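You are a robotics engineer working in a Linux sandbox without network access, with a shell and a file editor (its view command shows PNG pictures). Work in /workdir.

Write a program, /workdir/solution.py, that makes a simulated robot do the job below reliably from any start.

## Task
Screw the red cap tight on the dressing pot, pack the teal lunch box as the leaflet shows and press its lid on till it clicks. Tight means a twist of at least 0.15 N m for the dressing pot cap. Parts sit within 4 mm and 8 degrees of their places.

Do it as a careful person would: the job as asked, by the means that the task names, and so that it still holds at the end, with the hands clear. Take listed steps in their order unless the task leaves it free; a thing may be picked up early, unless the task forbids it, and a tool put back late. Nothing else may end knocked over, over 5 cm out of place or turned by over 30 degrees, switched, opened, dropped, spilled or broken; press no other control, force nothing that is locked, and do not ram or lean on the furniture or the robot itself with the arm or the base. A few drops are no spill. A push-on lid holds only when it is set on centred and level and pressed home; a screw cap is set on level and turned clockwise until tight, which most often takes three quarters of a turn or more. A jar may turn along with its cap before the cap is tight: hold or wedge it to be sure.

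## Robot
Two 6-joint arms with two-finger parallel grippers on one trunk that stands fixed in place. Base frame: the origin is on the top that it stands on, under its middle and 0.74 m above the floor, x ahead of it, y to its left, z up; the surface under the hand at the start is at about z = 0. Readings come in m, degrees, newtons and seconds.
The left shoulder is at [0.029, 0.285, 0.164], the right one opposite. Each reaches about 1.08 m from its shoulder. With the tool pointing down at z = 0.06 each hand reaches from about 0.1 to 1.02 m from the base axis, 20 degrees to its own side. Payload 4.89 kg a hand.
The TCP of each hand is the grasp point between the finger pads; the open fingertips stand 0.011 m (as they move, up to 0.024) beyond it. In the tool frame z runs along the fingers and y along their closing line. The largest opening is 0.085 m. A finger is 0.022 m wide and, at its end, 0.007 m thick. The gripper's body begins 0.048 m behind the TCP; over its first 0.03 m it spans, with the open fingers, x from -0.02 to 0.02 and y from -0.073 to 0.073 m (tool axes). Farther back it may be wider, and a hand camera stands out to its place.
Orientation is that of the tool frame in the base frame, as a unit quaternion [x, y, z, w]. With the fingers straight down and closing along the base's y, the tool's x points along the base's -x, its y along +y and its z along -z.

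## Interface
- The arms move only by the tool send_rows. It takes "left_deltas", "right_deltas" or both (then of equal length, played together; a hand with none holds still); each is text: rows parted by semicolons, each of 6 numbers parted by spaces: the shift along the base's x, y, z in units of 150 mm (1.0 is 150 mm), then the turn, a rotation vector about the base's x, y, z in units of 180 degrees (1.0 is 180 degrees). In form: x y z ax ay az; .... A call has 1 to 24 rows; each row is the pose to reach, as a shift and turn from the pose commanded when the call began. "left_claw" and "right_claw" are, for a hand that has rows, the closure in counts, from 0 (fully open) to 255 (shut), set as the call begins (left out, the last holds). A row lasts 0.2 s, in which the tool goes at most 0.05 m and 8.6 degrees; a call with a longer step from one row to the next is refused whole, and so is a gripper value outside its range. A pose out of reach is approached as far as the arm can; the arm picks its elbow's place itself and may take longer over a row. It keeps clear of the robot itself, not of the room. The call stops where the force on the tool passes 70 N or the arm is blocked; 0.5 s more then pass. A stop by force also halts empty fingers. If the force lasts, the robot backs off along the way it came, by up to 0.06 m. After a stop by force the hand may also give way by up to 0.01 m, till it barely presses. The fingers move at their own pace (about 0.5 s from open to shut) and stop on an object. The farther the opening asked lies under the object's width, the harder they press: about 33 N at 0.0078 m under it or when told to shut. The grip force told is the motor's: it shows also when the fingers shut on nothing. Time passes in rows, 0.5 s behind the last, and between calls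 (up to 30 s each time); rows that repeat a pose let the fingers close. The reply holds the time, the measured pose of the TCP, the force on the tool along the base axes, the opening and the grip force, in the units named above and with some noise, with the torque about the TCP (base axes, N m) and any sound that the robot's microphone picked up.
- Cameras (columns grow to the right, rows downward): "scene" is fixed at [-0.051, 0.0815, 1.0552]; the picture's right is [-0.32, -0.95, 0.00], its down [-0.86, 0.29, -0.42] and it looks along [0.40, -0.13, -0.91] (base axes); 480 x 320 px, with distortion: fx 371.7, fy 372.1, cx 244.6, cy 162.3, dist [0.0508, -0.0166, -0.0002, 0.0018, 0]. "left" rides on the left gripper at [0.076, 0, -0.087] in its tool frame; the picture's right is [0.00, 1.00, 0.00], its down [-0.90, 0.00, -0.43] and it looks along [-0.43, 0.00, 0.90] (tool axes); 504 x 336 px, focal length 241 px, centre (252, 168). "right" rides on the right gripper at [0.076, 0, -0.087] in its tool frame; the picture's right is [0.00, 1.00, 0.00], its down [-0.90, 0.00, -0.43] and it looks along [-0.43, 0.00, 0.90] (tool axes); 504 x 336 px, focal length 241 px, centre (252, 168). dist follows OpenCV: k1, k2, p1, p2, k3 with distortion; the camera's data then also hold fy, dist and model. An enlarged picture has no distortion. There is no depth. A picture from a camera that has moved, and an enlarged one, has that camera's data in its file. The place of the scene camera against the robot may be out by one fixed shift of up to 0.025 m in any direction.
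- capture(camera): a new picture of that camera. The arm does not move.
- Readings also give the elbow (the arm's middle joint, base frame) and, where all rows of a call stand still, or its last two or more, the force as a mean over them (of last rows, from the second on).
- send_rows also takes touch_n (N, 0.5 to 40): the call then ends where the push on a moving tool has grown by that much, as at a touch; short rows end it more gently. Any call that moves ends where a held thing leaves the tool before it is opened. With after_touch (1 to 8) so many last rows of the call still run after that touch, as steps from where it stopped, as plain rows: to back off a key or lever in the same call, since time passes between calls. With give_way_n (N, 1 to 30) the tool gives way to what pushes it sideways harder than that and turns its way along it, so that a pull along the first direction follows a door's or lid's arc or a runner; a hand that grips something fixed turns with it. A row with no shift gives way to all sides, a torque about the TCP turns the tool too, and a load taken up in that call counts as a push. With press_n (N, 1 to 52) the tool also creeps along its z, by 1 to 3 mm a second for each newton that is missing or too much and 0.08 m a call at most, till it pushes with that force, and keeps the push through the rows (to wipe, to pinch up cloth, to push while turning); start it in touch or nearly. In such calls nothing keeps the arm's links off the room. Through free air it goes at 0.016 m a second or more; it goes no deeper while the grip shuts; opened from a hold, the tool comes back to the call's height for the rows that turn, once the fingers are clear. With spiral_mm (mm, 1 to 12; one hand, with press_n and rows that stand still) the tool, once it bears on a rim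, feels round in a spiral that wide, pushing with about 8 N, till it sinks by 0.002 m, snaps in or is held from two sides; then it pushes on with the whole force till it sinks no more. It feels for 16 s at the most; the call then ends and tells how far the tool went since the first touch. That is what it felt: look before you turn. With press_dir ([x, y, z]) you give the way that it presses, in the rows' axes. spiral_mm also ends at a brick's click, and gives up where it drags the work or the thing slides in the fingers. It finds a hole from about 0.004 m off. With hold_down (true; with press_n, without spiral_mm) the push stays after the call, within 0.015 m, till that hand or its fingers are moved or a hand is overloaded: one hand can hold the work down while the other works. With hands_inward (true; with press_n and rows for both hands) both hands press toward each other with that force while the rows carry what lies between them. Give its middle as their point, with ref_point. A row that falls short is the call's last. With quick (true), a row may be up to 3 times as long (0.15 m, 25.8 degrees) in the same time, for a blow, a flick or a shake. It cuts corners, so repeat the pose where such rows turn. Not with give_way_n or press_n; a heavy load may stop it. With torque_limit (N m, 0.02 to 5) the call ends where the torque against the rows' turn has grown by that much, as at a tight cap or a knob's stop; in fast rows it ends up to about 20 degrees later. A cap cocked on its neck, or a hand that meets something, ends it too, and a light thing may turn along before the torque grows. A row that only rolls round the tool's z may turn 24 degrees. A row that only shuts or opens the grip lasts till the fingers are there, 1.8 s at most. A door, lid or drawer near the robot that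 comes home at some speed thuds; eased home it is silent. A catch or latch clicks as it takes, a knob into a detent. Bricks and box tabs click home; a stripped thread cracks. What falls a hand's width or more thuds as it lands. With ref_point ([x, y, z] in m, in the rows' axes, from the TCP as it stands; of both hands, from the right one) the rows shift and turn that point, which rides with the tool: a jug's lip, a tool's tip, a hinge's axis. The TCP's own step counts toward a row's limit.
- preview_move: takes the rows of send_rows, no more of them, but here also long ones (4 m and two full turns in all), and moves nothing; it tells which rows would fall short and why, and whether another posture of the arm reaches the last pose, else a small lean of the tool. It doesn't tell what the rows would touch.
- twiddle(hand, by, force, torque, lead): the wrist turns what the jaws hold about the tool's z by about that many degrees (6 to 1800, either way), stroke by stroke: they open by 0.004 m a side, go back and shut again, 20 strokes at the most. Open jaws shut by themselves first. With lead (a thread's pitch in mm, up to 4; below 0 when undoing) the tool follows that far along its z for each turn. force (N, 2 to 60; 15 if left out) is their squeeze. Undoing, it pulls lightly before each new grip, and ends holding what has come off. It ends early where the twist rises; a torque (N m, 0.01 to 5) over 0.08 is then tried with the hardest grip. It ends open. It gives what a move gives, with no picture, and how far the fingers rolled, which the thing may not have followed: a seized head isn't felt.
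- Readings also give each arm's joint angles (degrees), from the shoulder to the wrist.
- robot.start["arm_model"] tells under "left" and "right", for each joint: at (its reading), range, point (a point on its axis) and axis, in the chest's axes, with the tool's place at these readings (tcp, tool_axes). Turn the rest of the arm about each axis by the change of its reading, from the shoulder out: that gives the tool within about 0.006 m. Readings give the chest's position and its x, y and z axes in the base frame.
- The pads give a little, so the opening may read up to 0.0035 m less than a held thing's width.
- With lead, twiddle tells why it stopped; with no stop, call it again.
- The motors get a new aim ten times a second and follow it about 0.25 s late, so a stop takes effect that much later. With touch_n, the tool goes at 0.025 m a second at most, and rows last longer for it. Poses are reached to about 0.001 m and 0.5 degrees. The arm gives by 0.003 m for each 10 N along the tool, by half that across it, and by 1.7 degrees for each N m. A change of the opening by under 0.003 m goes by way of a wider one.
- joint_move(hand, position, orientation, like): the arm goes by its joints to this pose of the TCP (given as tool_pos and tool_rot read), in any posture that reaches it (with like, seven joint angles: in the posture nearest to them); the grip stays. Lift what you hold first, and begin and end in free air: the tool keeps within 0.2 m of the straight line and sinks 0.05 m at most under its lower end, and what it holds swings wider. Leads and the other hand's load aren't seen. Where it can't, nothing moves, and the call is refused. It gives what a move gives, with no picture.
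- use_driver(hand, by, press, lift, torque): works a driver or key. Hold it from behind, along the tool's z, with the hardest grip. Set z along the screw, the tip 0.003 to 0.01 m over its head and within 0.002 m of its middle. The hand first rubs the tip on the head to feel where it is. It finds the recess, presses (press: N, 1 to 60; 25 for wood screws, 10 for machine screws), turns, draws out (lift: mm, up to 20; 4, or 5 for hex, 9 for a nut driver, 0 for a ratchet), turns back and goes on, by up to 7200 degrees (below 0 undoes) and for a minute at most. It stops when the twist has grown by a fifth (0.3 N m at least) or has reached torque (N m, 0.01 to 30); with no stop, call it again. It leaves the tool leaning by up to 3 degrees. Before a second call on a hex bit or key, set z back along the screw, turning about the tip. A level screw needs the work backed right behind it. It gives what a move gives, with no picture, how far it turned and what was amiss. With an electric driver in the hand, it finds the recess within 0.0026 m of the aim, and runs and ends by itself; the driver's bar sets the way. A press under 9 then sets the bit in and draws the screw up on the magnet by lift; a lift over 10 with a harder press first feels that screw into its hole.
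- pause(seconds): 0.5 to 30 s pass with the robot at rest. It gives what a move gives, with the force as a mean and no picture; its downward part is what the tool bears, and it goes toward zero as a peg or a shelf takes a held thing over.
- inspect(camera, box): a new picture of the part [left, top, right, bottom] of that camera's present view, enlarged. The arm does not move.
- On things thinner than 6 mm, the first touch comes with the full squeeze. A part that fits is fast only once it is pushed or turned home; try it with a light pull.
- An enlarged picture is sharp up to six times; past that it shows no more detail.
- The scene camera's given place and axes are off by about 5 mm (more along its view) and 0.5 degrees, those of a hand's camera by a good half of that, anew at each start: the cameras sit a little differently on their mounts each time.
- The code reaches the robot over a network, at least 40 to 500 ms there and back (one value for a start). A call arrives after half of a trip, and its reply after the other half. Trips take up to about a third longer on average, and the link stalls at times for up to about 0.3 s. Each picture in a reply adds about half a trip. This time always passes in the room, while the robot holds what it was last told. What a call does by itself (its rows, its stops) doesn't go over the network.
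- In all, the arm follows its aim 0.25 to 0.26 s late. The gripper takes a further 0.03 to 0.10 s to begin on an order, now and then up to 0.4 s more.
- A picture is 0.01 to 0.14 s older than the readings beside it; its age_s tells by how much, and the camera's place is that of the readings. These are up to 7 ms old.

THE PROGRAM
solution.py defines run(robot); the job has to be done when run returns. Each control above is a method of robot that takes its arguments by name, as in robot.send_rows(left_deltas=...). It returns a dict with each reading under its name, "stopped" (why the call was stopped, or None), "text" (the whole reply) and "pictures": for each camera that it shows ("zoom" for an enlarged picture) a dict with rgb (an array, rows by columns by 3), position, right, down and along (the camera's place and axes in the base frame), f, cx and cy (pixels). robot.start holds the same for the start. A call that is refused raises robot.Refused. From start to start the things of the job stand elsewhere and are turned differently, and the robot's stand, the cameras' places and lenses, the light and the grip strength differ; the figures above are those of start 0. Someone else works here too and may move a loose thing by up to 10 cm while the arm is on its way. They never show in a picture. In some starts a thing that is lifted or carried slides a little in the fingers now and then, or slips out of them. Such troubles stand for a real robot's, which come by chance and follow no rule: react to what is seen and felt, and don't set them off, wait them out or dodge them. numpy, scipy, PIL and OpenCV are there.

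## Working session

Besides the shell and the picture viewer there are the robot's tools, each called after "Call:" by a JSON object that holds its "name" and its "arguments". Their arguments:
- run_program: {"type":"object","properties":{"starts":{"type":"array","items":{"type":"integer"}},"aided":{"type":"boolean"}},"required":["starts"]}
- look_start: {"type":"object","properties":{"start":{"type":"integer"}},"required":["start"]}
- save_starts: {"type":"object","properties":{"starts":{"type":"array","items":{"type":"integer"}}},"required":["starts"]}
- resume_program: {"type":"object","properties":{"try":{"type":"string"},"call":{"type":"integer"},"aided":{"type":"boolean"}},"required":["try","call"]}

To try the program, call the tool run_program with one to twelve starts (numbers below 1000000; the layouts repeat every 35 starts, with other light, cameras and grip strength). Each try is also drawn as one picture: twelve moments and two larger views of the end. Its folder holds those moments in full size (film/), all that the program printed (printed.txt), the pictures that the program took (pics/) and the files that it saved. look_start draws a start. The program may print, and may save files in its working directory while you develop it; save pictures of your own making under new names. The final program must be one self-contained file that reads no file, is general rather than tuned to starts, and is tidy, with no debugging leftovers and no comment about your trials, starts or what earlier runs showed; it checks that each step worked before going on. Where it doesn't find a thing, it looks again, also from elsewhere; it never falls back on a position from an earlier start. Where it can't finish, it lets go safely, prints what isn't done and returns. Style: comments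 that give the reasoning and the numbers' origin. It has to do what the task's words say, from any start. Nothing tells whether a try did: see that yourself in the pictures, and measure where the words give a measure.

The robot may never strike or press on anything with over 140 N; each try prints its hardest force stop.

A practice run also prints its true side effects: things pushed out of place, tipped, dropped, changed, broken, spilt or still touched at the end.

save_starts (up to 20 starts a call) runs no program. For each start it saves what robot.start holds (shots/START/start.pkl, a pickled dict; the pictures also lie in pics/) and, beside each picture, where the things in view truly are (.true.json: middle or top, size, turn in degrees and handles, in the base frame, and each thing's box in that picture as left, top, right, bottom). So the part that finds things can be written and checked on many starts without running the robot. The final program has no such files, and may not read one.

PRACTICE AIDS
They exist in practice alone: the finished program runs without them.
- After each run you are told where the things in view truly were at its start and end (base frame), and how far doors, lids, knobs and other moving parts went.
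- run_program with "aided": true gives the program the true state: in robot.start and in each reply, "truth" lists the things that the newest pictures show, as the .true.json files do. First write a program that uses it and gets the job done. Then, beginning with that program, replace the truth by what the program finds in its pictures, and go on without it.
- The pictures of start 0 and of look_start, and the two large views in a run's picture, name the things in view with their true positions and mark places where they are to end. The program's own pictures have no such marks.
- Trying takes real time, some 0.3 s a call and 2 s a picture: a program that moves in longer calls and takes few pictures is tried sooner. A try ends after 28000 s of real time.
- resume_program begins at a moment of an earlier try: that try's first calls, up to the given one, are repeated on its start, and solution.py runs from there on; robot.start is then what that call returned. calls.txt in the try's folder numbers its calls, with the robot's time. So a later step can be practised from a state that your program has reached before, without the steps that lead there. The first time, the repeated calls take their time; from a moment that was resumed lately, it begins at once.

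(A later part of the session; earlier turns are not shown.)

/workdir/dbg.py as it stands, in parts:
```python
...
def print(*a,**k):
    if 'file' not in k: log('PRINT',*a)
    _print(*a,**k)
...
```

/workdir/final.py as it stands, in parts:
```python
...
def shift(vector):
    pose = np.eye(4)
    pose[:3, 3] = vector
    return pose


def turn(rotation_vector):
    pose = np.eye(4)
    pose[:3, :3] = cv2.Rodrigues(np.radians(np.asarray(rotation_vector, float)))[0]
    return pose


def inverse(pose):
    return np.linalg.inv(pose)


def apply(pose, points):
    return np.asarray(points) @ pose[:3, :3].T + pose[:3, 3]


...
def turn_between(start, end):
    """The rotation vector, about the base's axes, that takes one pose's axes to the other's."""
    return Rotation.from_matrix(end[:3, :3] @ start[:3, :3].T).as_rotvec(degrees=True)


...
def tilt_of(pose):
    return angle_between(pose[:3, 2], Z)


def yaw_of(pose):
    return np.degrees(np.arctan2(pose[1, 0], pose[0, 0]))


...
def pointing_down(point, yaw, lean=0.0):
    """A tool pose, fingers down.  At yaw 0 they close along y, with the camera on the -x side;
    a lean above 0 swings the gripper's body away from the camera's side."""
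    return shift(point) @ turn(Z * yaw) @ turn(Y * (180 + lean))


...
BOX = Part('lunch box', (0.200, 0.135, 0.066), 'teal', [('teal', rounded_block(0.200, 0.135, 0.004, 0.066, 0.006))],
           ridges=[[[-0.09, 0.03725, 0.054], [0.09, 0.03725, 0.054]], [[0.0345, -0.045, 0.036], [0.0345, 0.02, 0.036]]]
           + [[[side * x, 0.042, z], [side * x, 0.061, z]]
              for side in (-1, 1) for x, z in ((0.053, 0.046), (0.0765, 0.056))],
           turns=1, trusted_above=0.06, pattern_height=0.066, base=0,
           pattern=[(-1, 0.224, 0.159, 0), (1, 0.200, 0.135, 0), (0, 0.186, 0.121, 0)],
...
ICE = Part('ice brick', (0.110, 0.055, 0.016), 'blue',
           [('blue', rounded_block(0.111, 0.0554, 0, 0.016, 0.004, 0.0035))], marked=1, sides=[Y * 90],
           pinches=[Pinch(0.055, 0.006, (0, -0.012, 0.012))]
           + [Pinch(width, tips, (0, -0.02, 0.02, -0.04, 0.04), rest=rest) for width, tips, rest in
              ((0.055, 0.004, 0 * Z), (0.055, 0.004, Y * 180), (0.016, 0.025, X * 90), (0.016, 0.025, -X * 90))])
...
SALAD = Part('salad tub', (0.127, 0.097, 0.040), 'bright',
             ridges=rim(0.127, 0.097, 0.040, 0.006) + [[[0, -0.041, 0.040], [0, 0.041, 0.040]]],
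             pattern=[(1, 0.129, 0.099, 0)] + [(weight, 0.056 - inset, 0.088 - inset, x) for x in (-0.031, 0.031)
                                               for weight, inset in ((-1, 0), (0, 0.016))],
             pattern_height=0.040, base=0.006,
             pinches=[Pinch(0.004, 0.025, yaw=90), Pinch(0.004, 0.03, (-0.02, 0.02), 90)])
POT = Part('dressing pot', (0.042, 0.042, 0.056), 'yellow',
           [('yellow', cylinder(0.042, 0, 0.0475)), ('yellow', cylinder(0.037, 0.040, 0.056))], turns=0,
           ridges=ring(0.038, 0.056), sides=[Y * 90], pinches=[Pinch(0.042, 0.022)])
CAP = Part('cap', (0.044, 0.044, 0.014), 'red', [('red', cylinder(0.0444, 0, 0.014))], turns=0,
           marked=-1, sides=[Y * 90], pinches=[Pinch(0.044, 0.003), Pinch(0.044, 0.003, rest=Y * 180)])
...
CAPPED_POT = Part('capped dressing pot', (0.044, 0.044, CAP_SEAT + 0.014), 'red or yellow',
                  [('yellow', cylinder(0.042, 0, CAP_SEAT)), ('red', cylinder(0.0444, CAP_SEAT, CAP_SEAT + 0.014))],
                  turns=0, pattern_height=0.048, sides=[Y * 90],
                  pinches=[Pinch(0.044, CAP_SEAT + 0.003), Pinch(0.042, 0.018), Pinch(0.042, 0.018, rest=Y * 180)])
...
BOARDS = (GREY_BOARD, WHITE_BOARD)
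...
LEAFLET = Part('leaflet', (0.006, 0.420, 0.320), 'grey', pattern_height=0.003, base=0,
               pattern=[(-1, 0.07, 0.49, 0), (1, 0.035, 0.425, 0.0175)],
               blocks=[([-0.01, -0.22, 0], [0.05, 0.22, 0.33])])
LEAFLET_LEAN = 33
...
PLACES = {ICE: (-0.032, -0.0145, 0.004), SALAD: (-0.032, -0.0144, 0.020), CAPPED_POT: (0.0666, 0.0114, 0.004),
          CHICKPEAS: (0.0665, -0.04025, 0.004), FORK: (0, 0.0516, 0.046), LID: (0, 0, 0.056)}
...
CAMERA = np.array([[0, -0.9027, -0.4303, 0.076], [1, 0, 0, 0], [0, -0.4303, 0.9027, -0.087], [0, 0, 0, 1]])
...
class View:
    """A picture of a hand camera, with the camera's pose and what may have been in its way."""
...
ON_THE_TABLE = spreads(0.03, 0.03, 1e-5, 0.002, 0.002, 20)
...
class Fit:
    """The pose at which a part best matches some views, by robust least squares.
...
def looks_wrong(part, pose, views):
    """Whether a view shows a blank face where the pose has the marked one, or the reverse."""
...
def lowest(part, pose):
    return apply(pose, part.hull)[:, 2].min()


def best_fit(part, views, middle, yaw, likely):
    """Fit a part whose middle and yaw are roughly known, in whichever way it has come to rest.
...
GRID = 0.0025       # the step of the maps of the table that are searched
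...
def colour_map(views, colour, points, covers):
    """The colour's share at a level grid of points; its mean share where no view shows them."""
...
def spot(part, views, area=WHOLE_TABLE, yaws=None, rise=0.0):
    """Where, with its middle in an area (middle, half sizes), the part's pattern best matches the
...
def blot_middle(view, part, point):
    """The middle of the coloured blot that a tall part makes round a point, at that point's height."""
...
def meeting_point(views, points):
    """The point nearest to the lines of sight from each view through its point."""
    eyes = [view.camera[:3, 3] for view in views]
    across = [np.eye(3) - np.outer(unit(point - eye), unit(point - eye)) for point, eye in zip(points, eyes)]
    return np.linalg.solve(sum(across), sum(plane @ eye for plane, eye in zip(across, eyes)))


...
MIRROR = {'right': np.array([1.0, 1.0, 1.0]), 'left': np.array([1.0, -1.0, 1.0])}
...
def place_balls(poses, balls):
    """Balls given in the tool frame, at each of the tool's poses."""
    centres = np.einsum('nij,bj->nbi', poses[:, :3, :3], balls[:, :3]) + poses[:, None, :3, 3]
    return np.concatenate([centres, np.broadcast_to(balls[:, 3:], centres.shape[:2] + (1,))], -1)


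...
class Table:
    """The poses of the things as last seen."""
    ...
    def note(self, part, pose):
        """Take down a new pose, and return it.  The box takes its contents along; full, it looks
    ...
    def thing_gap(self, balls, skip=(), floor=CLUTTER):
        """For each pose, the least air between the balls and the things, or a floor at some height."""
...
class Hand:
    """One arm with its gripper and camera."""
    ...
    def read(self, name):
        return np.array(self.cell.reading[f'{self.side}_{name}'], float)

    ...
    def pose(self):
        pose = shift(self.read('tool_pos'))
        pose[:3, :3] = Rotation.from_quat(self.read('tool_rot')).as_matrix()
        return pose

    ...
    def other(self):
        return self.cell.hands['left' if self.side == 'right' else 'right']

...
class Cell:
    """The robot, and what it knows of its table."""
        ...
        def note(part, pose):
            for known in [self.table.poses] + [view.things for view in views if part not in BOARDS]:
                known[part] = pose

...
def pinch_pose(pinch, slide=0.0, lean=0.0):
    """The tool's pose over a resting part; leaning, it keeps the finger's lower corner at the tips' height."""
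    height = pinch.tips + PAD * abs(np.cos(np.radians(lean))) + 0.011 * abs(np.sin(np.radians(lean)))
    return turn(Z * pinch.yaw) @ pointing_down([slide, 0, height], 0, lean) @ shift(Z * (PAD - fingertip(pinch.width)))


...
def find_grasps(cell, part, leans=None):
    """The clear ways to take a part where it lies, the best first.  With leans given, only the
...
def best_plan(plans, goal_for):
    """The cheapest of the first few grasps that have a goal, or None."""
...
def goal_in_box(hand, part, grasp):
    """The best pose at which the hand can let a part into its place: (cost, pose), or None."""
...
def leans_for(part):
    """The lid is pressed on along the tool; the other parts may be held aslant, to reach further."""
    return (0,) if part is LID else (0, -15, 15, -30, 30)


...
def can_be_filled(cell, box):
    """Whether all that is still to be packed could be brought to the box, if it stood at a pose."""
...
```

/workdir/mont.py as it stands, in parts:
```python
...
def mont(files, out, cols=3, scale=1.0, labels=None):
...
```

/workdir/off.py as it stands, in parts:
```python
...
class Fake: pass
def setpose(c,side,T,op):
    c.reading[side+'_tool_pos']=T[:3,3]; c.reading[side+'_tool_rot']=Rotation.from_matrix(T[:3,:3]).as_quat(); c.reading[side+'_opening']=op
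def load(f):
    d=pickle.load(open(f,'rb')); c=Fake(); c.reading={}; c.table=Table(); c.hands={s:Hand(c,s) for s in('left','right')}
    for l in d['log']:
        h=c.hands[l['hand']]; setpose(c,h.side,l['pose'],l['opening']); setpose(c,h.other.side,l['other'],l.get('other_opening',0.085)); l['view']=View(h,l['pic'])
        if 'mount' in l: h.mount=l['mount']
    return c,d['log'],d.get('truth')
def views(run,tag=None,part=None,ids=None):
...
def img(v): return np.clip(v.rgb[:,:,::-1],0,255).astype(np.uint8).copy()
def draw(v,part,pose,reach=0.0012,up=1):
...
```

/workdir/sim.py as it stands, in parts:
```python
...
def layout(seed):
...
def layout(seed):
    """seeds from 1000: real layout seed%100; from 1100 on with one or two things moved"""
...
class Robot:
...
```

View /workdir/runs/039_start232/film.png

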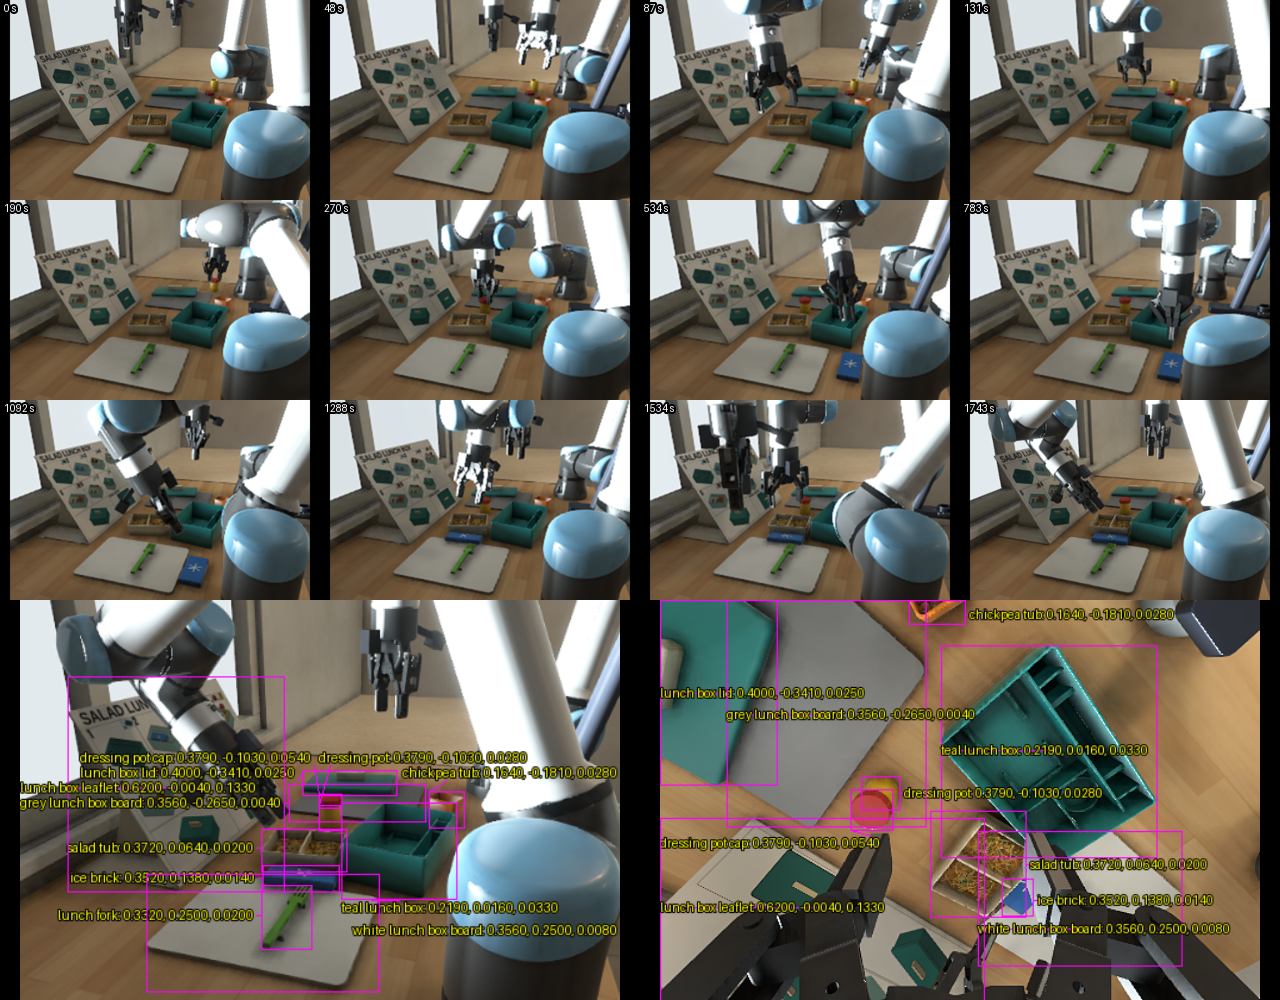

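```bash
cd /workdir; ls runs/039_start232/pics/*.png | tail -22 | xargs -n1 basename | tr '\n' ' '; echo; cat src/40_body.py; cat mont.py; grep -h "ice brick" runs/030_start22/log.txt | cut -c1-200
```

```text
623_zoom.png 625_left.png 626_zoom.png 630_zoom.png 640_right.png 641_zoom.png 645_left.png 646_zoom.png 648_left.png 649_zoom.png 651_left.png 652_zoom.png 656_zoom.png 661_left.png 662_left.png 665_right.png 666_zoom.png 668_left.png 669_zoom.png 672_right.png 673_zoom.png 679_zoom.png 
# ---------------------------------------------------------------------------------------------
# The robot's body: joint angles for a tool pose, and balls that fill its links

# Link sizes from robot.start["arm_model"].  The left arm is the mirror image of the right one.
ARM_FOOT = np.array([0.06, -0.42, 0.0])
SHOULDER_HEIGHT, UPPER_ARM, FOREARM, WRIST_LINK, WRIST_TO_TCP = 0.164, 0.425, 0.392, 0.100, 0.242
UPPER_ARM_OFFSET, FOREARM_OFFSET, WRIST_OFFSET = 0.138, 0.007, 0.134
# The joints' ranges, less a few degrees; joint 5 also keeps off its singular ends, and the
# elbow off the stretched arm.
JOINT_LOW = np.array([-165, -90, 14, -60, 20, -170])
JOINT_HIGH = np.array([165, 107, 160, 268, 160, 170])
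MIRROR = {'right': np.array([1.0, 1.0, 1.0]), 'left': np.array([1.0, -1.0, 1.0])}
FULL_OPENING = 0.085


def chain(start, end, radius, count):
    """Balls (x, y, z, radius) in a row; the ends may be arrays of points."""
    start, end = np.broadcast_arrays(np.asarray(start, float), np.asarray(end, float))
    share = np.linspace(0, 1, count)[:, None]
    centres = start[..., None, :] * (1 - share) + end[..., None, :] * share
    return np.concatenate([centres, np.full(centres.shape[:-1] + (1,), radius)], -1)


# The camera mast between the arms (foot, bracket, pole, head), triangulated from scene pictures.
MAST = np.vstack([chain([0, 0, 0.02], [0, 0, 0.07], 0.052, 2),
                  chain([0.05, 0, 0.11], [-0.1, 0, 0.11], 0.032, 6),
                  chain([0, 0, 0.12], [-0.167, 0, 0.77], 0.022, 22),
                  chain([-0.15, -0.04, 0.87], [-0.15, 0.04, 0.87], 0.08, 2)])


def arm_foot_balls(side):
    foot = ARM_FOOT * MIRROR[side]
    return np.vstack([chain(foot, foot, 0.078, 1), chain(foot + Z * 0.05, foot + Z * 0.18, 0.064, 4)])


def fingertip(opening):
    """How far the fingertips stand beyond the TCP.  Each finger swings on a 57.5 mm link, which
    gives the stated 11 mm when open and 24 mm when nearly shut."""
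    return 0.011 - 0.044 + np.sqrt(0.0575 ** 2 - (opening / 2 - 0.0057) ** 2)


# The gripper's body and its camera in the tool frame, from the stated sizes.
PALM = np.vstack([chain([0, 0, -0.14], [0, 0, -0.09], 0.041, 3), chain([0.05, 0, -0.105], [0.08, 0, -0.1], 0.028, 2)])


def gripper_balls(opening):
    half, tip = opening / 2, fingertip(opening)
    balls = [PALM]
    for s in (-1, 1):
        # Each finger: (depth behind the tip, distance out from the pad's face, radius).
        for depth, out, radius in ((0.004, 0.0035, 0.004), (0.012, 0.004, 0.0045),
                                   (0.022, 0.006, 0.007), (0.035, 0.008, 0.009)):
            reach = 0.011 - radius
            balls.append(chain([-reach, s * (half + out), tip - depth],
                               [reach, s * (half + out), tip - depth], radius, 3 if reach > 0.005 else 2))
        # Its links, which span the stated 0.073 m when open.
        balls.append([[0, s * (half + 0.017), tip - 0.055, 0.015], [0, s * (half * 0.75 + 0.0235), tip - 0.074, 0.017],
                      [0, s * (half / 2 + 0.03), tip - 0.095, 0.017]])
    return np.vstack(balls)


def place_balls(poses, balls):
    """Balls given in the tool frame, at each of the tool's poses."""
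    centres = np.einsum('nij,bj->nbi', poses[:, :3, :3], balls[:, :3]) + poses[:, None, :3, 3]
    return np.concatenate([centres, np.broadcast_to(balls[:, 3:], centres.shape[:2] + (1,))], -1)


def solve_arm(side, poses):
    """Closed-form joint angles of the elbow-up posture that the arms start in, for an array of
    tool poses.  Returns (angles, in reach, balls of the upper arm, balls of forearm and wrist)."""
    mirror = MIRROR[side]
    tool_x, tool_z = poses[:, :3, 0] * mirror, poses[:, :3, 2] * mirror
    wrist = poses[:, :3, 3] * mirror - WRIST_TO_TCP * tool_z
    from_foot = wrist - ARM_FOOT
    radius = np.hypot(from_foot[:, 0], from_foot[:, 1])
    pan = (np.arctan2(from_foot[:, 1], from_foot[:, 0])
           - np.arcsin(np.clip(WRIST_OFFSET / (radius + 1e-9), 0, 1)))
    ahead = np.stack([np.cos(pan), np.sin(pan), 0 * pan], 1)
    inward = np.cross(Z, ahead)
    link = unit(np.cross(tool_z, inward))
    wrist_root = wrist - WRIST_LINK * link
    out, up = ((wrist_root - ARM_FOOT) * ahead).sum(1), wrist_root[:, 2] - SHOULDER_HEIGHT
    bend = np.arccos(np.clip((out ** 2 + up ** 2 - UPPER_ARM ** 2 - FOREARM ** 2)
                             / (2 * UPPER_ARM * FOREARM), -1, 1))
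    lift = np.arctan2(out, up) - np.arctan2(FOREARM * np.sin(bend), UPPER_ARM + FOREARM * np.cos(bend))
    pitch = lift + bend + np.arctan2(link[:, 2], (link * ahead).sum(1))
    swing = np.arccos(np.clip((tool_z * inward).sum(1), -1, 1))
    roll = np.arctan2(-(tool_x * np.cross(tool_z, link)).sum(1), -(tool_x * link).sum(1))
    angles = np.degrees(np.stack([pan, lift, bend, pitch, swing, roll], 1))
    in_reach = (radius > WRIST_OFFSET + 0.02) & ((angles > JOINT_LOW) & (angles < JOINT_HIGH)).all(1)

    hub = ARM_FOOT + Z * SHOULDER_HEIGHT
    rise = UPPER_ARM * (np.sin(lift)[:, None] * ahead + np.cos(lift)[:, None] * Z)
    shoulder = hub + UPPER_ARM_OFFSET * inward
    elbow = hub + rise + FOREARM_OFFSET * inward
    forearm_end = wrist_root - (WRIST_OFFSET - FOREARM_OFFSET) * inward
    upper = np.concatenate([chain(hub + 0.06 * inward, shoulder + 0.015 * inward, 0.063, 3),
                            chain(shoulder, shoulder + rise, 0.054, 10),
                            chain(shoulder + rise + 0.015 * inward, elbow, 0.062, 4)], 1)
    lower = np.concatenate([chain(elbow, forearm_end, 0.044, 10)[:, 2:],
                            chain(forearm_end - 0.02 * inward, wrist_root, 0.045, 4),
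                            chain(wrist_root - 0.02 * link, wrist, 0.045, 4),
                            chain(wrist - 0.02 * tool_z, wrist + 0.08 * tool_z, 0.044, 4)], 1)
    mirror = np.append(mirror, 1)
    return angles, in_reach, upper * mirror, lower * mirror


def ball_gap(a, b):
    """For each pose, the least air between two sets of balls."""
    b = b if b.ndim == 3 else b[None]
    squares = ((a[..., :3] ** 2).sum(-1)[:, :, None] + (b[..., :3] ** 2).sum(-1)[:, None]
               - 2 * a[..., :3] @ b[..., :3].transpose(0, 2, 1))
    return (np.sqrt(np.maximum(squares, 0)) - a[:, :, None, 3] - b[:, None, :, 3]).min((1, 2))


def block_gap(balls, pose, half_size):
    """For each pose, the least air between balls and a block with its middle at the given pose."""
    beyond = np.abs(apply(inverse(pose), balls[..., :3])) - half_size
    distance = np.linalg.norm(np.maximum(beyond, 0), axis=-1) + np.minimum(beyond.max(-1), 0)
    return (distance - balls[..., 3]).min(-1)


import sys, cv2, numpy as np
def mont(files, out, cols=3, scale=1.0, labels=None):
    ims=[cv2.imread(f) if isinstance(f,str) else f for f in files]
    h=max(i.shape[0] for i in ims); w=max(i.shape[1] for i in ims)
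    rows=(len(ims)+cols-1)//cols
    M=np.zeros((rows*h,cols*w,3),np.uint8)
    for k,i in enumerate(ims):
        i=i.copy()
        if labels: cv2.putText(i,str(labels[k]),(4,16),0,0.55,(0,255,255),2)
        M[k//cols*h:k//cols*h+i.shape[0],k%cols*w:k%cols*w+i.shape[1]]=i
    if scale!=1: M=cv2.resize(M,None,fx=scale,fy=scale,interpolation=cv2.INTER_AREA if scale<1 else cv2.INTER_CUBIC)
    cv2.imwrite(out,M)
if __name__=='__main__':
    mont(sys.argv[3:],sys.argv[1],int(sys.argv[2]),labels=[f.split('/')[-1][:-4] for f in sys.argv[3:]])
[ 41 p 22 t73] examine ice brick at [ 49. 169.   8.] err [0.2 1.  0. ] tilt 0.0/0 dyaw -0.8 sh [0.5 1. ] n [120 120] doubt 0.5
[217 p 68 t387] examine ice brick at [ 49. 168.   8.] err [ 0.   0.2 -0. ] tilt 0.0/0 dyaw -0.4 sh [0.79 0.99] n [120 120] doubt 0.4
[217 p 68 t387] pick ice brick left cost 2.5 lean 15 open 0.079 tool yaw -92 goal [ 0.219 -0.057  0.019]
[228 p 69 t405] feel False off [-0.6  0.6 -0.5] [-0.1 -0.3  0.1] last fit ice brick at [ 50. 166.   8.] err [ 0.8 -2.1 -0. ] tilt 0.0/0 dyaw -0.4 sh [0.78] n [120] doubt 0.3
[233 p 70 t414] in hand ice brick at [220. -57.  96.] err [ 0.5 -2.3 -0.4] tilt 0.8/0 dyaw 0.3 moved [0.2 0.5 0.4] [-0.1  0.6 -0. ] sh [0.98] [95]
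[244 p 71 t427] release ice brick [-0.9 -0.1 15.7]
[252 p 73 t440] look_into_box ice brick at [220. -57.  12.] err [ 0.5 -0.3  0. ] tilt 0.0/0 dyaw -0.1 sh [0.84 0.89] n [68 61] doubt 0.6 misfit [0.6 0.7]
```

```bash
cd /workdir; export OMP_NUM_THREADS=1 OPENBLAS_NUM_THREADS=1; cat sim.py; cat > t_232.py <<'E'
import sys; sys.argv=sys.argv[:1]
exec(open('sim.py').read())
P=layout(1022); P.pop(POT); P.pop(CAP); P[CAPPED_POT]=shift([.379,-.103,0])
r=Robot(); c=Cell(r); r.cell=c; c.table.poses=P; box=P[BOX]; print(box[:2,3],yaw_of(box),P[SALAD][:3,3])
for dx,dyaw in((0,0),(-.001,0),(.001,0),(0,.5),(0,-.5),(.003,0)):
    b=shift(X*dx)@box@turn(Z*dyaw); c.table.note(BOX,b)
    print(dx,dyaw,{p.name[:5]:sum(bool(goal_in_box(h,p,pinch_pose(p.pinches[0],0,l)@turn(Z*k))) for l in leans_for(p) for k in((0,180) if p.turns==1 else(0,)) for h in c.hands.values()) for p in PLACES})
c.table.note(BOX,box)
for d,a in itertools.product((0.03,0.045,0.07),(0,40,-40,80,-80)):
    m=shift(apply(turn(Z*a),X*d)); B=place_balls((m@box)[None],BOX.balls)
    print(d,a,can_be_filled(c,shift(-X*.005)@m@box),[q.name for q in P if q is not BOX and c.table.thing_gap(B,P.keys()-{q},-1)<.004])
E
python t_232.py
```

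```text
# kinematic stand-in: perfect motion, perfect sight; tests the planning only
exec(open('off.py').read())
import collections
def rest(part,xy,yaw,boards,lying=False):
    R=turn(Z*yaw)@(turn(Y*90) if lying else np.eye(4))@shift(-part.middle); P=apply(R,part.hull); R[2,3]-=P[:,2].min(); P=apply(R,part.hull); P=P[P[:,2]<0.004]
    P=np.vstack([P*s+P.mean(0)*(1-s) for s in np.linspace(0,1,12)]); W=P+[*xy,0]
    h=np.max([(np.abs(apply(inverse(b),W)[:,:2])<q.size[:2]/2).all(1)*0.008 for q,b in boards.items()],0)
    from scipy.optimize import linprog
    r=linprog([1,0,0],A_ub=-np.c_[np.ones(len(P)),P[:,:2]],b_ub=-h,bounds=[(None,None)]*3).x
    return shift([*xy,r[0]])@turn(np.degrees([r[2],-r[1],0]))@R
def layout(seed):
    g=np.random.default_rng(seed); u=g.uniform
    while True:
        ly=u(-0.1,0.1); lx=g.choice([0.606,0.606,0.56]); P={}
        P[LEAFLET]=shift([lx-0.09,ly,0])@turn(Y*LEAFLET_LEAN)
        B={GREY_BOARD:shift([lx-0.25,ly-0.265,0])@turn(Z*u(-4,4)),WHITE_BOARD:shift([lx-0.25-u(0,.03),ly+0.25+u(0,.03),0])@turn(Z*u(-10,5))}; P.update(B)
        P[BOX]=shift([u(0.18,0.385),ly+u(-.06,.07),0])@turn(Z*u(0,360))
        P[FORK]=B[WHITE_BOARD]@shift([-0.024,0,0.016])@turn(-Z*90)
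        def free(p,T):
            b=place_balls(T[None],p.balls)*[1,1,0,1]
            if ball_gap(b,np.array([[0,0,0,.07],[.06,.42,0,.1],[.06,-.42,0,.1]]))[0]<0.01 or (b[0,:,0]+b[0,:,3]).max()>lx-0.09 and np.abs(b[0,:,1]-ly).min()<0.23: return False
            return all(block_gap(b,shift(U[:3,3]*[1,1,0])@turn(Z*yaw_of(U)),q.size/2*[1,1,9])[0]>0.012 for q,U in P.items() if q not in(LEAFLET,*BOARDS) and q is not p)
        if not free(BOX,P[BOX]) or min(block_gap(place_balls(P[BOX][None],BOX.balls)*[1,1,0,1],U,q.size/2)[0] for q,U in B.items())<0: continue
        R={LID:(.3,.43,ly-.42,ly-.2),SALAD:(.36,.5,ly+.15,ly+.37),ICE:(.04,.35,ly+.1,ly+.36),CHICKPEAS:(.06,.42,-.35,.1),POT:(0,.46,-.48,-.03),CAP:(.02,.42,-.49,-.05)}
        for p,(a,b,c,d) in R.items():
            for _ in range(100):
                T=rest(p,(u(a,b),u(c,d)),u(0,360),B,p in(POT,) and u()<0.2 or p is CHICKPEAS and u()<0.1)
                if free(p,T): P[p]=T; break
            else: break
        else: return P
import re
REAL={}
for line in open('v/starts.txt'):
    if line[0]!=' ': cur=REAL.setdefault(int(line.split()[0]),{})
    else:
        m=re.match(r'\s+(.*?) (\[.*?\]) (\[.*?\]) (\S+) (\S+)',line); cur[m[1].strip()]=(eval(m[2]),float(m[4]),float(m[5]))
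for k,extra in eval(open('v/extra.txt').read()).items(): REAL[k]={**extra,**REAL[k]}
_layout=layout
def layout(seed):
    """seeds from 1000: real layout seed%100; from 1100 on with one or two things moved"""
    if seed<1000: return _layout(seed)
    if seed>=5000:
        g=np.random.default_rng(seed); P=layout(1000+seed%100); del P[BOX]
        for _ in range(1000):
            T=shift([g.uniform(0.12,0.18),g.uniform(-.07,.07),0])@turn(Z*g.uniform(0,360)); b=place_balls(T[None],BOX.balls)*[1,1,0,1]
            if ball_gap(b,np.array([[0,0,0,.06]]))[0]>0 and all(block_gap(b,shift(U[:3,3]*[1,1,0])@turn(Z*yaw_of(U)),q.size/2*[1,1,9])[0]>0.008 for q,U in P.items()): break
        P[BOX]=T; return P
    g=np.random.default_rng(seed); u=g.uniform; R=REAL[seed%100]; P={}
    lx,ly,_=R['lunch box leafle'][0]; P[LEAFLET]=shift([lx-0.094,ly,0])@turn(Y*LEAFLET_LEAN)
    B={}
    for b,n,y in((GREY_BOARD,'grey lunch box b',-0.265),(WHITE_BOARD,'white lunch box',0.25)):
        c,yaw,_=R.get(n,([lx-0.25,ly+y,0],-90,0)); B[b]=shift([c[0],c[1],0])@turn(Z*(yaw+90))
    P.update(B)
    def free(p,T):
        b=place_balls(T[None],p.balls)*[1,1,0,1]
        if ball_gap(b,np.array([[0,0,0,.07],[.06,.42,0,.1],[.06,-.42,0,.1]]))[0]<0.01 or (b[0,:,0]-b[0,:,3]).min()<-0.02 or (b[0,:,0]+b[0,:,3]).max()>lx-0.094 and np.abs(b[0,:,1]-ly).min()<0.23: return False
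        if p is BOX and min(block_gap(b,U,q.size/2)[0] for q,U in B.items())<0: return False
        return all(block_gap(b,shift(U[:3,3]*[1,1,0])@turn(Z*yaw_of(U)),q.size/2*[1,1,9])[0]>0.008 for q,U in P.items() if q not in(LEAFLET,*BOARDS) and q is not p)
    P[FORK]=B[WHITE_BOARD]@shift([-0.024,0,0.016])@turn(-Z*90); lying={}
    for n,p in NAMES.items():
        if n in R and p is not FORK: c,yaw,t=R[n]; lying[p]=t>60; P[p]=rest(p,c[:2],yaw,B,t>60)
    for n,p in NAMES.items():
        while p not in P:
            T=rest(p,(u(.1,.4),u(-.4,.3)),u(0,360),B)
            if free(p,T): P[p]=T
    if seed>=1100:
        for p in g.choice([BOX,BOX,LID,ICE,SALAD,CHICKPEAS,POT,CAP,CAP],2):
            for _ in range(30):
                T=rest(p,apply(P[p],p.middle)[:2]+apply(turn(Z*u(0,360)),X*u(0.03,0.1))[:2],yaw_of(P[p])+u(-10,10),B,lying.get(p,False))
                if free(p,T): P[p]=T; break
    return P
class Robot:
    class Refused(Exception): pass
    def __init__(s):
        s.rows=0; s.start={'stopped':None,'text':'heard: snap','time':0}; s.least=9
        for side,y in(('left',.24),('right',-.24)): setpose(Fake_(s.start),side,pointing_down([.32,y,.38],0),0.085); s.start[side+'_grip_force']=0; s.start[side+'_wrist_torque']=[0,0,0.4]; s.start[side+'_ft_force']=[0,0,0]
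    def pause(s,**k): return s.start
    def send_rows(s,**k):
        side='left' if 'left_deltas' in k else 'right'; h=s.cell.hands[side]; T0=h.pose; Ts=[]
        for row in k[side+'_deltas'].split(';'):
            v=np.array(row.split(),float); T=turn(v[3:]*180)@T0; T[:3,3]=T0[:3,3]+v[:3]*0.15; Ts.append(T)
        s.rows+=len(Ts)+3; assert len(Ts)<=24
        for a,b in zip([T0]+Ts,Ts):
            d,an=gap(a,b); assert d<=0.05 and (an<=8.6 or d<0.001 and an<=24),(d,an)
        op=h.opening if side+'_claw' not in k else 0.085*(1-k[side+'_claw']/255)
        setpose(s.cell,side,Ts[-1],op); s.start['stopped']='torque' if 'torque_limit' in k else None
        if not solve_arm(side,np.array(Ts))[1].all(): EV.append('OUT OF REACH '+where())
        return s.start
class Fake_:
    def __init__(s,r): s.reading=r
def where():
    import inspect; return '<'.join(f.function for f in inspect.stack(0)[2:9] if f.function not in('w','send','persist','run','<module>','one','send_rows'))
class Fit:
    def __init__(s,part,views,guess,*a,**k): s.part,s.pose,s.share,s.shares,s.doubt,s.hits=part,guess,1.0,np.ones(2),np.zeros(6),100
Hand.picture=lambda s,p=None:View(s)
def _grasp(s,w): s.cell.reading[s.side+'_opening']=w; s.grip=w
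Hand.grasp=_grasp
_feel=Hand.feel
def feel(s,goal,force=4):
    if s.load and 'set_down' in where2(): goal=shift(Z*0.02)@goal
    w=where2()
    if 'screw_cap_on' in w[1] or 'seat_lid' in w[1]: _feel(s,shift(Z*0.012)@goal,force); return True
    if 'touch_top' in w[1]: _feel(s,shift(Z*0.008)@goal,force); return True
    return _feel(s,goal,force)
def where2():
    import inspect; return [f.function for f in inspect.stack(0)[1:4]]
Hand.feel=feel
def locate(s,part):
    pose=s.table.poses[part]; p=apply(pose,part.middle)
    for k in range(2): s.look_at(p,0.18+0.8*part.radius,lambda a,d:0,(part,))
    return pose
Cell.locate=locate
import itertools as _it; _tw=_it.cycle([0,0.3])
def read_twist(h): return next(_tw)
_pi=release
def release(h,p):
    if p<0.01: RISE.append((h.load.name[:4],round(180-tilt_of(h.pose)),round(1000*apply(h.pose,Z*fingertip(h.opening))[2])))
    _pi(h,p)
RISE=[]
_db=draw_box
def draw_box(c,m):
    r=_db(c,m)
    if r: EV.append('drew box '+str(m[:2,3].round(3))); c.table.note(BOX,m@c.table.poses[BOX])
    return r
_rel=plan_move
def plan_move(c,p,*a,**k): EV.append('reloc '+p.name); return _rel(c,p,*a,**k)
def one(seed,verbose=False):
    global EV,CELL_
    EV=[]; r=Robot(); out=[]
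    def explore(c): r.cell=c; c.table.poses=layout(seed); globals()['CELL_']=c
    Cell.explore=explore
    def pr(t): 
        import traceback; e=sys.exc_info()[1]
        EV.append(t+(' @'+'>'.join(f.name for f in traceback.extract_tb(e.__traceback__)[1:]) if e else ''))
    globals()['print']=pr
    t0=time.time()
    try: run(r)
    finally: del globals()['print']
    return EV,r.rows*0.2,time.time()-t0
if __name__=='__main__' and len(sys.argv)>1:
    ok=0;n=0
    for seed in [k for k in range(int(sys.argv[1]),int(sys.argv[2])) if k<1000 or k%100<23]:
        ev,t,cpu=one(seed); good='packed and shut' in ev[-1]; ok+=good; n+=1
        ev=[e.replace('Setback: ','!') for e in ev if 'packed and shut' not in e]; C=collections.Counter(ev)
        if any(not e.startswith('reloc') for e in ev) or len(sys.argv)>3: print(seed,'ok' if good else 'FAIL',f'{t:.0f}s cpu {cpu:.0f}',[f'{v}x {k[:130]}' for k,v in C.items()],flush=True)
    print(ok,'of',n,sorted(collections.Counter(RISE).items()))
[0.219 0.016] 81.0 [0.389 0.057 0.   ]
0 0 {'ice b': 10, 'salad': 10, 'cappe': 10, 'chick': 10, 'fork': 20, 'lid': 2}
-0.001 0 {'ice b': 10, 'salad': 10, 'cappe': 10, 'chick': 10, 'fork': 20, 'lid': 2}
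0.001 0 {'ice b': 10, 'salad': 10, 'cappe': 10, 'chick': 10, 'fork': 20, 'lid': 2}
0 0.5 {'ice b': 10, 'salad': 10, 'cappe': 10, 'chick': 10, 'fork': 20, 'lid': 2}
0 -0.5 {'ice b': 10, 'salad': 10, 'cappe': 10, 'chick': 10, 'fork': 20, 'lid': 2}
0.003 0 {'ice b': 10, 'salad': 10, 'cappe': 10, 'chick': 10, 'fork': 20, 'lid': 2}
0.03 0 True ['salad tub']
0.03 40 True ['salad tub']
0.03 -40 True ['salad tub']
0.03 80 True []
0.03 -80 True []
0.045 0 True ['salad tub']
0.045 40 True ['white board', 'salad tub']
0.045 -40 True ['salad tub']
0.045 80 True ['white board']
0.045 -80 True []
0.07 0 True ['salad tub']
0.07 40 True ['white board', 'salad tub']
0.07 -40 True ['salad tub']
0.07 80 True ['white board']
0.07 -80 True ['grey board']
```

```bash
cd /workdir; cat runs/039_start232/pics/679_zoom.json | tr -d ' \n'; echo; F=$(ls runs/039_start232/pics/*_zoom.png | awk -F/ '{n=substr($4,1,3)+0; if(n>=178 && n<=345) print}' | head -30); python mont.py v/m.png 6 $F; python -c "
import cv2;i=cv2.imread('v/m.png');cv2.imwrite('v/m.png',cv2.resize(i,None,fx=.55,fy=.55,interpolation=cv2.INTER_AREA))"
```

```text
{"position":[0.5443,0.1339,0.1221],"right":[0.11,-0.9733,-0.2018],"down":[-0.3301,-0.2273,0.9162],"along":[-0.9376,-0.0342,-0.3462],"f":554.3,"cx":255.5,"cy":303.8,"age_s":0.056}
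```

View /workdir/v/m.png

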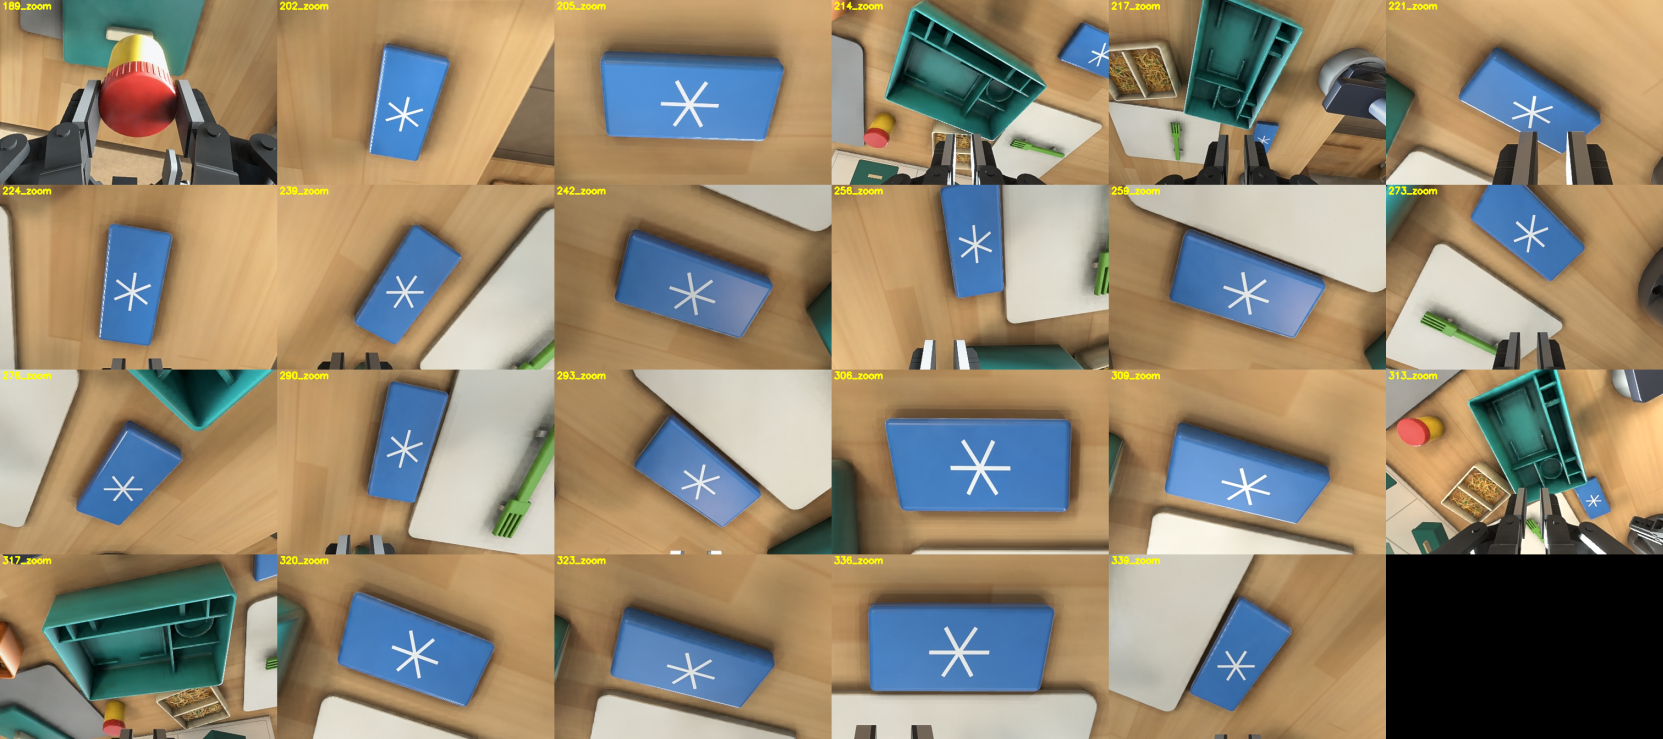

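```bash
cd /workdir; export OMP_NUM_THREADS=1 OPENBLAS_NUM_THREADS=1; ls runs/039_start232/pics/*.png | head -9 | xargs -n1 basename | tr '\n' ' '; echo; cat > t_bd.py <<'E'
from off import *
import json,os
def first_views(run):
    if os.path.exists(f'runs/{run}/views.pkl'):
        V=views(run,ids=[1,2,3,4])
        for v in V: v.hand.mount=np.eye(4)
        return V
    F=[f for f in sorted(glob.glob(f'runs/{run}/pics/*.png')) if not os.path.basename(f).startswith('000') and 'zoom' not in f and 'scene' not in f][:4]
    c=Fake(); c.reading={}; c.table=Table(); c.hands={s:Hand(c,s) for s in('left','right')}; V=[]
    for pair in(F[:2],F[2:]):
        pics=[]
        for f in pair:
            p=json.load(open(f[:-3]+'json')); p['rgb']=cv2.imread(f)[:,:,::-1].copy(); s='left' if 'left' in f else 'right'
            T=np.eye(4); T[:3,:3]=np.array([p['right'],p['down'],p['along']]).T; T[:3,3]=p['position']; setpose(c,s,T@inverse(CAMERA),0.085); pics.append((s,p))
        for s,p in pics: V.append(View(c.hands[s],p)); V[-1].raw=p['rgb']
    return V
def boards(V):
    out={}; L=spot(LEAFLET,V,([0.5,0],[0.1,0.25]),np.arange(-6,7,2))[0]; out[LEAFLET]=[L]
    for v in V: v.things[LEAFLET]=L[1]@turn(Y*LEAFLET_LEAN)
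    for b,s in zip(BOARDS,('right','left')): out[b]=spot(b,V,([0.33,-0.3*MIRROR[s][1]],[0.2,0.25]),np.arange(-15,16,3))
    return out
if __name__=='__main__':
    for run in sys.argv[1:]:
        V=first_views(run); o=boards(V)
        print(run,' | '.join(f'{p.name[:5]} {r[0][0]:.2f} {(r[0][1][:2,3]*1000).round()} {yaw_of(r[0][1]):.0f}' for p,r in o.items()))
    g=np.stack(np.meshgrid(np.arange(-40,280)*GRID,np.arange(-280,280)*GRID,indexing='ij'),-1)
    m=colour_map(V,'grey',np.insert(g,2,0.008,axis=2),{LEAFLET}); m=cv2.cvtColor(((m[::-1,::-1]+.5)*255).clip(0,255).astype(np.uint8),cv2.COLOR_GRAY2BGR)
    mont([img(v) for v in V]+[m],'v/m.png',3,0.8)
E
python t_bd.py 039_start232
```

```text
000_left.png 000_right.png 000_scene.png 006_right.png 007_left.png 011_right.png 012_left.png 015_right.png 016_zoom.png 
039_start232 leafl 0.68 [522.  -5.] 0 | grey  0.59 [ 355. -262.] 0 | white 0.85 [355. 250.] 0
```

View /workdir/v/m.png

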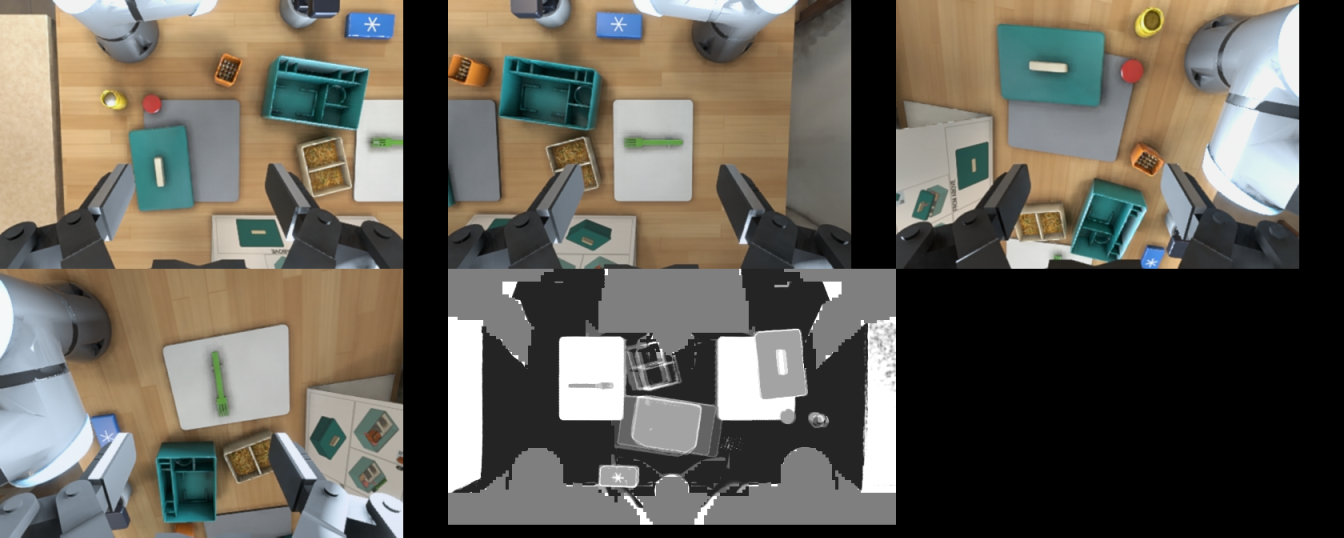

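```bash
cd /workdir; export OMP_NUM_THREADS=1 OPENBLAS_NUM_THREADS=1; cat > rp.py <<'E'
# views rebuilt from a plain run's pics folder
from off import *
import json,os
def rebuild(run,upto=10**6):
    F=[f for f in sorted(glob.glob(f'runs/{run}/pics/*.png')) if 0<int(os.path.basename(f)[:3])<=upto]
    c=Fake(); c.reading={}; c.table=Table(); c.hands={s:Hand(c,s) for s in('left','right')}; V={}; s='right'
    for k,y in(('left',.9),('right',-.9)): setpose(c,k,pointing_down([.3,y,.4],0),0.085)
    for f in F:
        p=json.load(open(f[:-3]+'json')); p['rgb']=cv2.imread(f)[:,:,::-1].copy(); s='left' if 'left' in f else 'right' if 'right' in f else s
        T=np.eye(4); T[:3,:3]=np.array([p['right'],p['down'],p['along']]).T; T[:3,3]=p['position']; setpose(c,s,T@inverse(CAMERA),0.085)
        setpose(c,c.hands[s].other.side,pointing_down([.3,-.9*MIRROR[s][1]*-1,.4],0),0.085)
        n=int(os.path.basename(f)[:3]); v=V[n]=View(c.hands[s],p); v.raw=p['rgb']; v.side=s; v.n=n; v.zoom='zoom' in f
    return c,V
E
cat > t_232b.py <<'E'
from rp import *
c,V=rebuild('039_start232',345)
print([(n,v.side[0],'z' if v.zoom else '') for n,v in V.items() if n<50])
box=shift([.219,.016,0])@turn(Z*81)
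W=[v for n,v in V.items() if n>12]
for h,U in((c.hands['right'],W[1:5]),(c.hands['left'],W[6:10])):
    for yaw in(0,180):
        h.mount=np.eye(4); f=Fit(BOX,U,box@turn(Z*(180-yaw)),ON_THE_TABLE,hand=h); print(h.side,[v.n for v in U],f.shares.round(2),f.pose[:2,3].round(4),round(yaw_of(f.pose),1),(h.mount[:3,3]*1000).round(1),turn_between(np.eye(4),h.mount).round(2))
ims=[]
for a,b in((202,205),(221,224),(239,242),(256,259),(273,276),(290,293),(306,309),(320,323)):
    P=[spot(ICE,[V[n-1]],([.12,.17],[.13,.13]))[0][1] for n in(a,b)]; U=[V[a],V[b]]
    mid=meeting_point(U,[blot_middle(V[n-1],ICE,apply(p,Z*ICE.pattern_height)) for n,p in zip((a,b),P)])
    f=best_fit(ICE,U,mid,yaw_of(P[1]),[]); print(a,b,[v.side[0] for v in U],(apply(f.pose,ICE.middle)*1000).round(1),'tilt',round(tilt_of(f.pose),1),'yaw',round(yaw_of(f.pose)),f.shares.round(2),'low',round(lowest(ICE,f.pose)*1000,1),looks_wrong(ICE,f.pose,U))
    if a<240: ims+=[draw(v,ICE,f.pose) for v in U]
mont(ims,'v/m.png',3)
E
python t_232b.py
```

```text
[(6, 'r', ''), (7, 'l', ''), (11, 'r', ''), (12, 'l', ''), (15, 'r', ''), (16, 'r', 'z'), (18, 'r', ''), (21, 'r', 'z'), (23, 'r', 'z'), (27, 'l', ''), (28, 'l', 'z'), (31, 'l', ''), (33, 'l', 'z'), (36, 'l', 'z'), (38, 'r', ''), (39, 'r', 'z'), (42, 'r', ''), (43, 'r', 'z'), (45, 'l', ''), (46, 'l', 'z'), (49, 'l', '')]
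right [16, 18, 21, 23] [0.59 0.61 0.29 0.6 ] [0.2193 0.016 ] -98.7 [ 0.9  0.9 -3.7] [0.   0.13 0.02]
right [16, 18, 21, 23] [1.   0.99 0.85 1.  ] [0.2191 0.016 ] 81.3 [ 0.9  0.8 -3.6] [-0.01  0.14  0.05]
left [28, 31, 33, 36] [0.59 0.66 0.36 0.6 ] [0.2203 0.0161] -98.8 [-0.3  1.3 -2. ] [-0.1   0.02  0.01]
left [28, 31, 33, 36] [1.   0.98 0.88 0.97] [0.22   0.0161] 81.3 [-0.4  1.  -1.8] [-0.14  0.03  0.  ]
202 205 ['l', 'l'] [ 50.3 167.6   8. ] tilt 0.0 yaw 88 [0.92 0.99] low -0.0 False
221 224 ['l', 'l'] [112.5 202.6   8. ] tilt 0.0 yaw -89 [0.73 0.83] low -0.0 False
239 242 ['l', 'l'] [159.4 219.8   8. ] tilt 0.0 yaw 90 [0.92 0.99] low 0.0 False
256 259 ['l', 'l'] [197.  251.7   8. ] tilt 0.0 yaw 90 [0.97 1.  ] low -0.0 False
273 276 ['l', 'l'] [158.6 220.5   8. ] tilt 0.0 yaw 90 [1. 1.] low -0.0 False
290 293 ['l', 'l'] [195.6 251.8   8. ] tilt 0.0 yaw 90 [0.98 0.9 ] low -0.0 False
306 309 ['l', 'l'] [170.  209.6   8. ] tilt 0.0 yaw 90 [0.99 0.92] low -0.0 False
320 323 ['l', 'l'] [170.7 209.7   8. ] tilt 0.0 yaw 90 [1. 1.] low -0.0 False
```

```bash
cd /workdir; export OMP_NUM_THREADS=1 OPENBLAS_NUM_THREADS=1; cat > t_232.py <<'E'
import sys; sys.argv=sys.argv[:1]
exec(open('sim.py').read())
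P=layout(1022); P.pop(POT); P.pop(CAP); P[CAPPED_POT]=shift([.379,-.103,0])
r=Robot(); c=Cell(r); r.cell=c; c.table.poses=P
for xy in((.05,.1676),(.1125,.2026),(.159,.22),(.17,.21)):
    P[ICE]=shift([*xy,0])@turn(Z*90); g=find_grasps(c,ICE,leans_for(ICE))
    print(xy,len(g),len(find_grasps(c,ICE)),bool(best_plan(g,lambda p:goal_in_box(p.hand,ICE,p.grasp))))
E
python t_232.py; F=$(ls runs/039_start232/pics/*_zoom.png | awk -F/ '{n=substr($4,1,3)+0; if(n>=38 && n<=150) print}' | head -30); python mont.py v/m.png 6 $F; python -c "
import cv2;i=cv2.imread('v/m.png');cv2.imwrite('v/m.png',cv2.resize(i,None,fx=.45,fy=.45,interpolation=cv2.INTER_AREA))"
```

```text
(0.05, 0.1676) 46 121 True
(0.1125, 0.2026) 81 218 True
(0.159, 0.22) 84 225 True
(0.17, 0.21) 99 256 True
```

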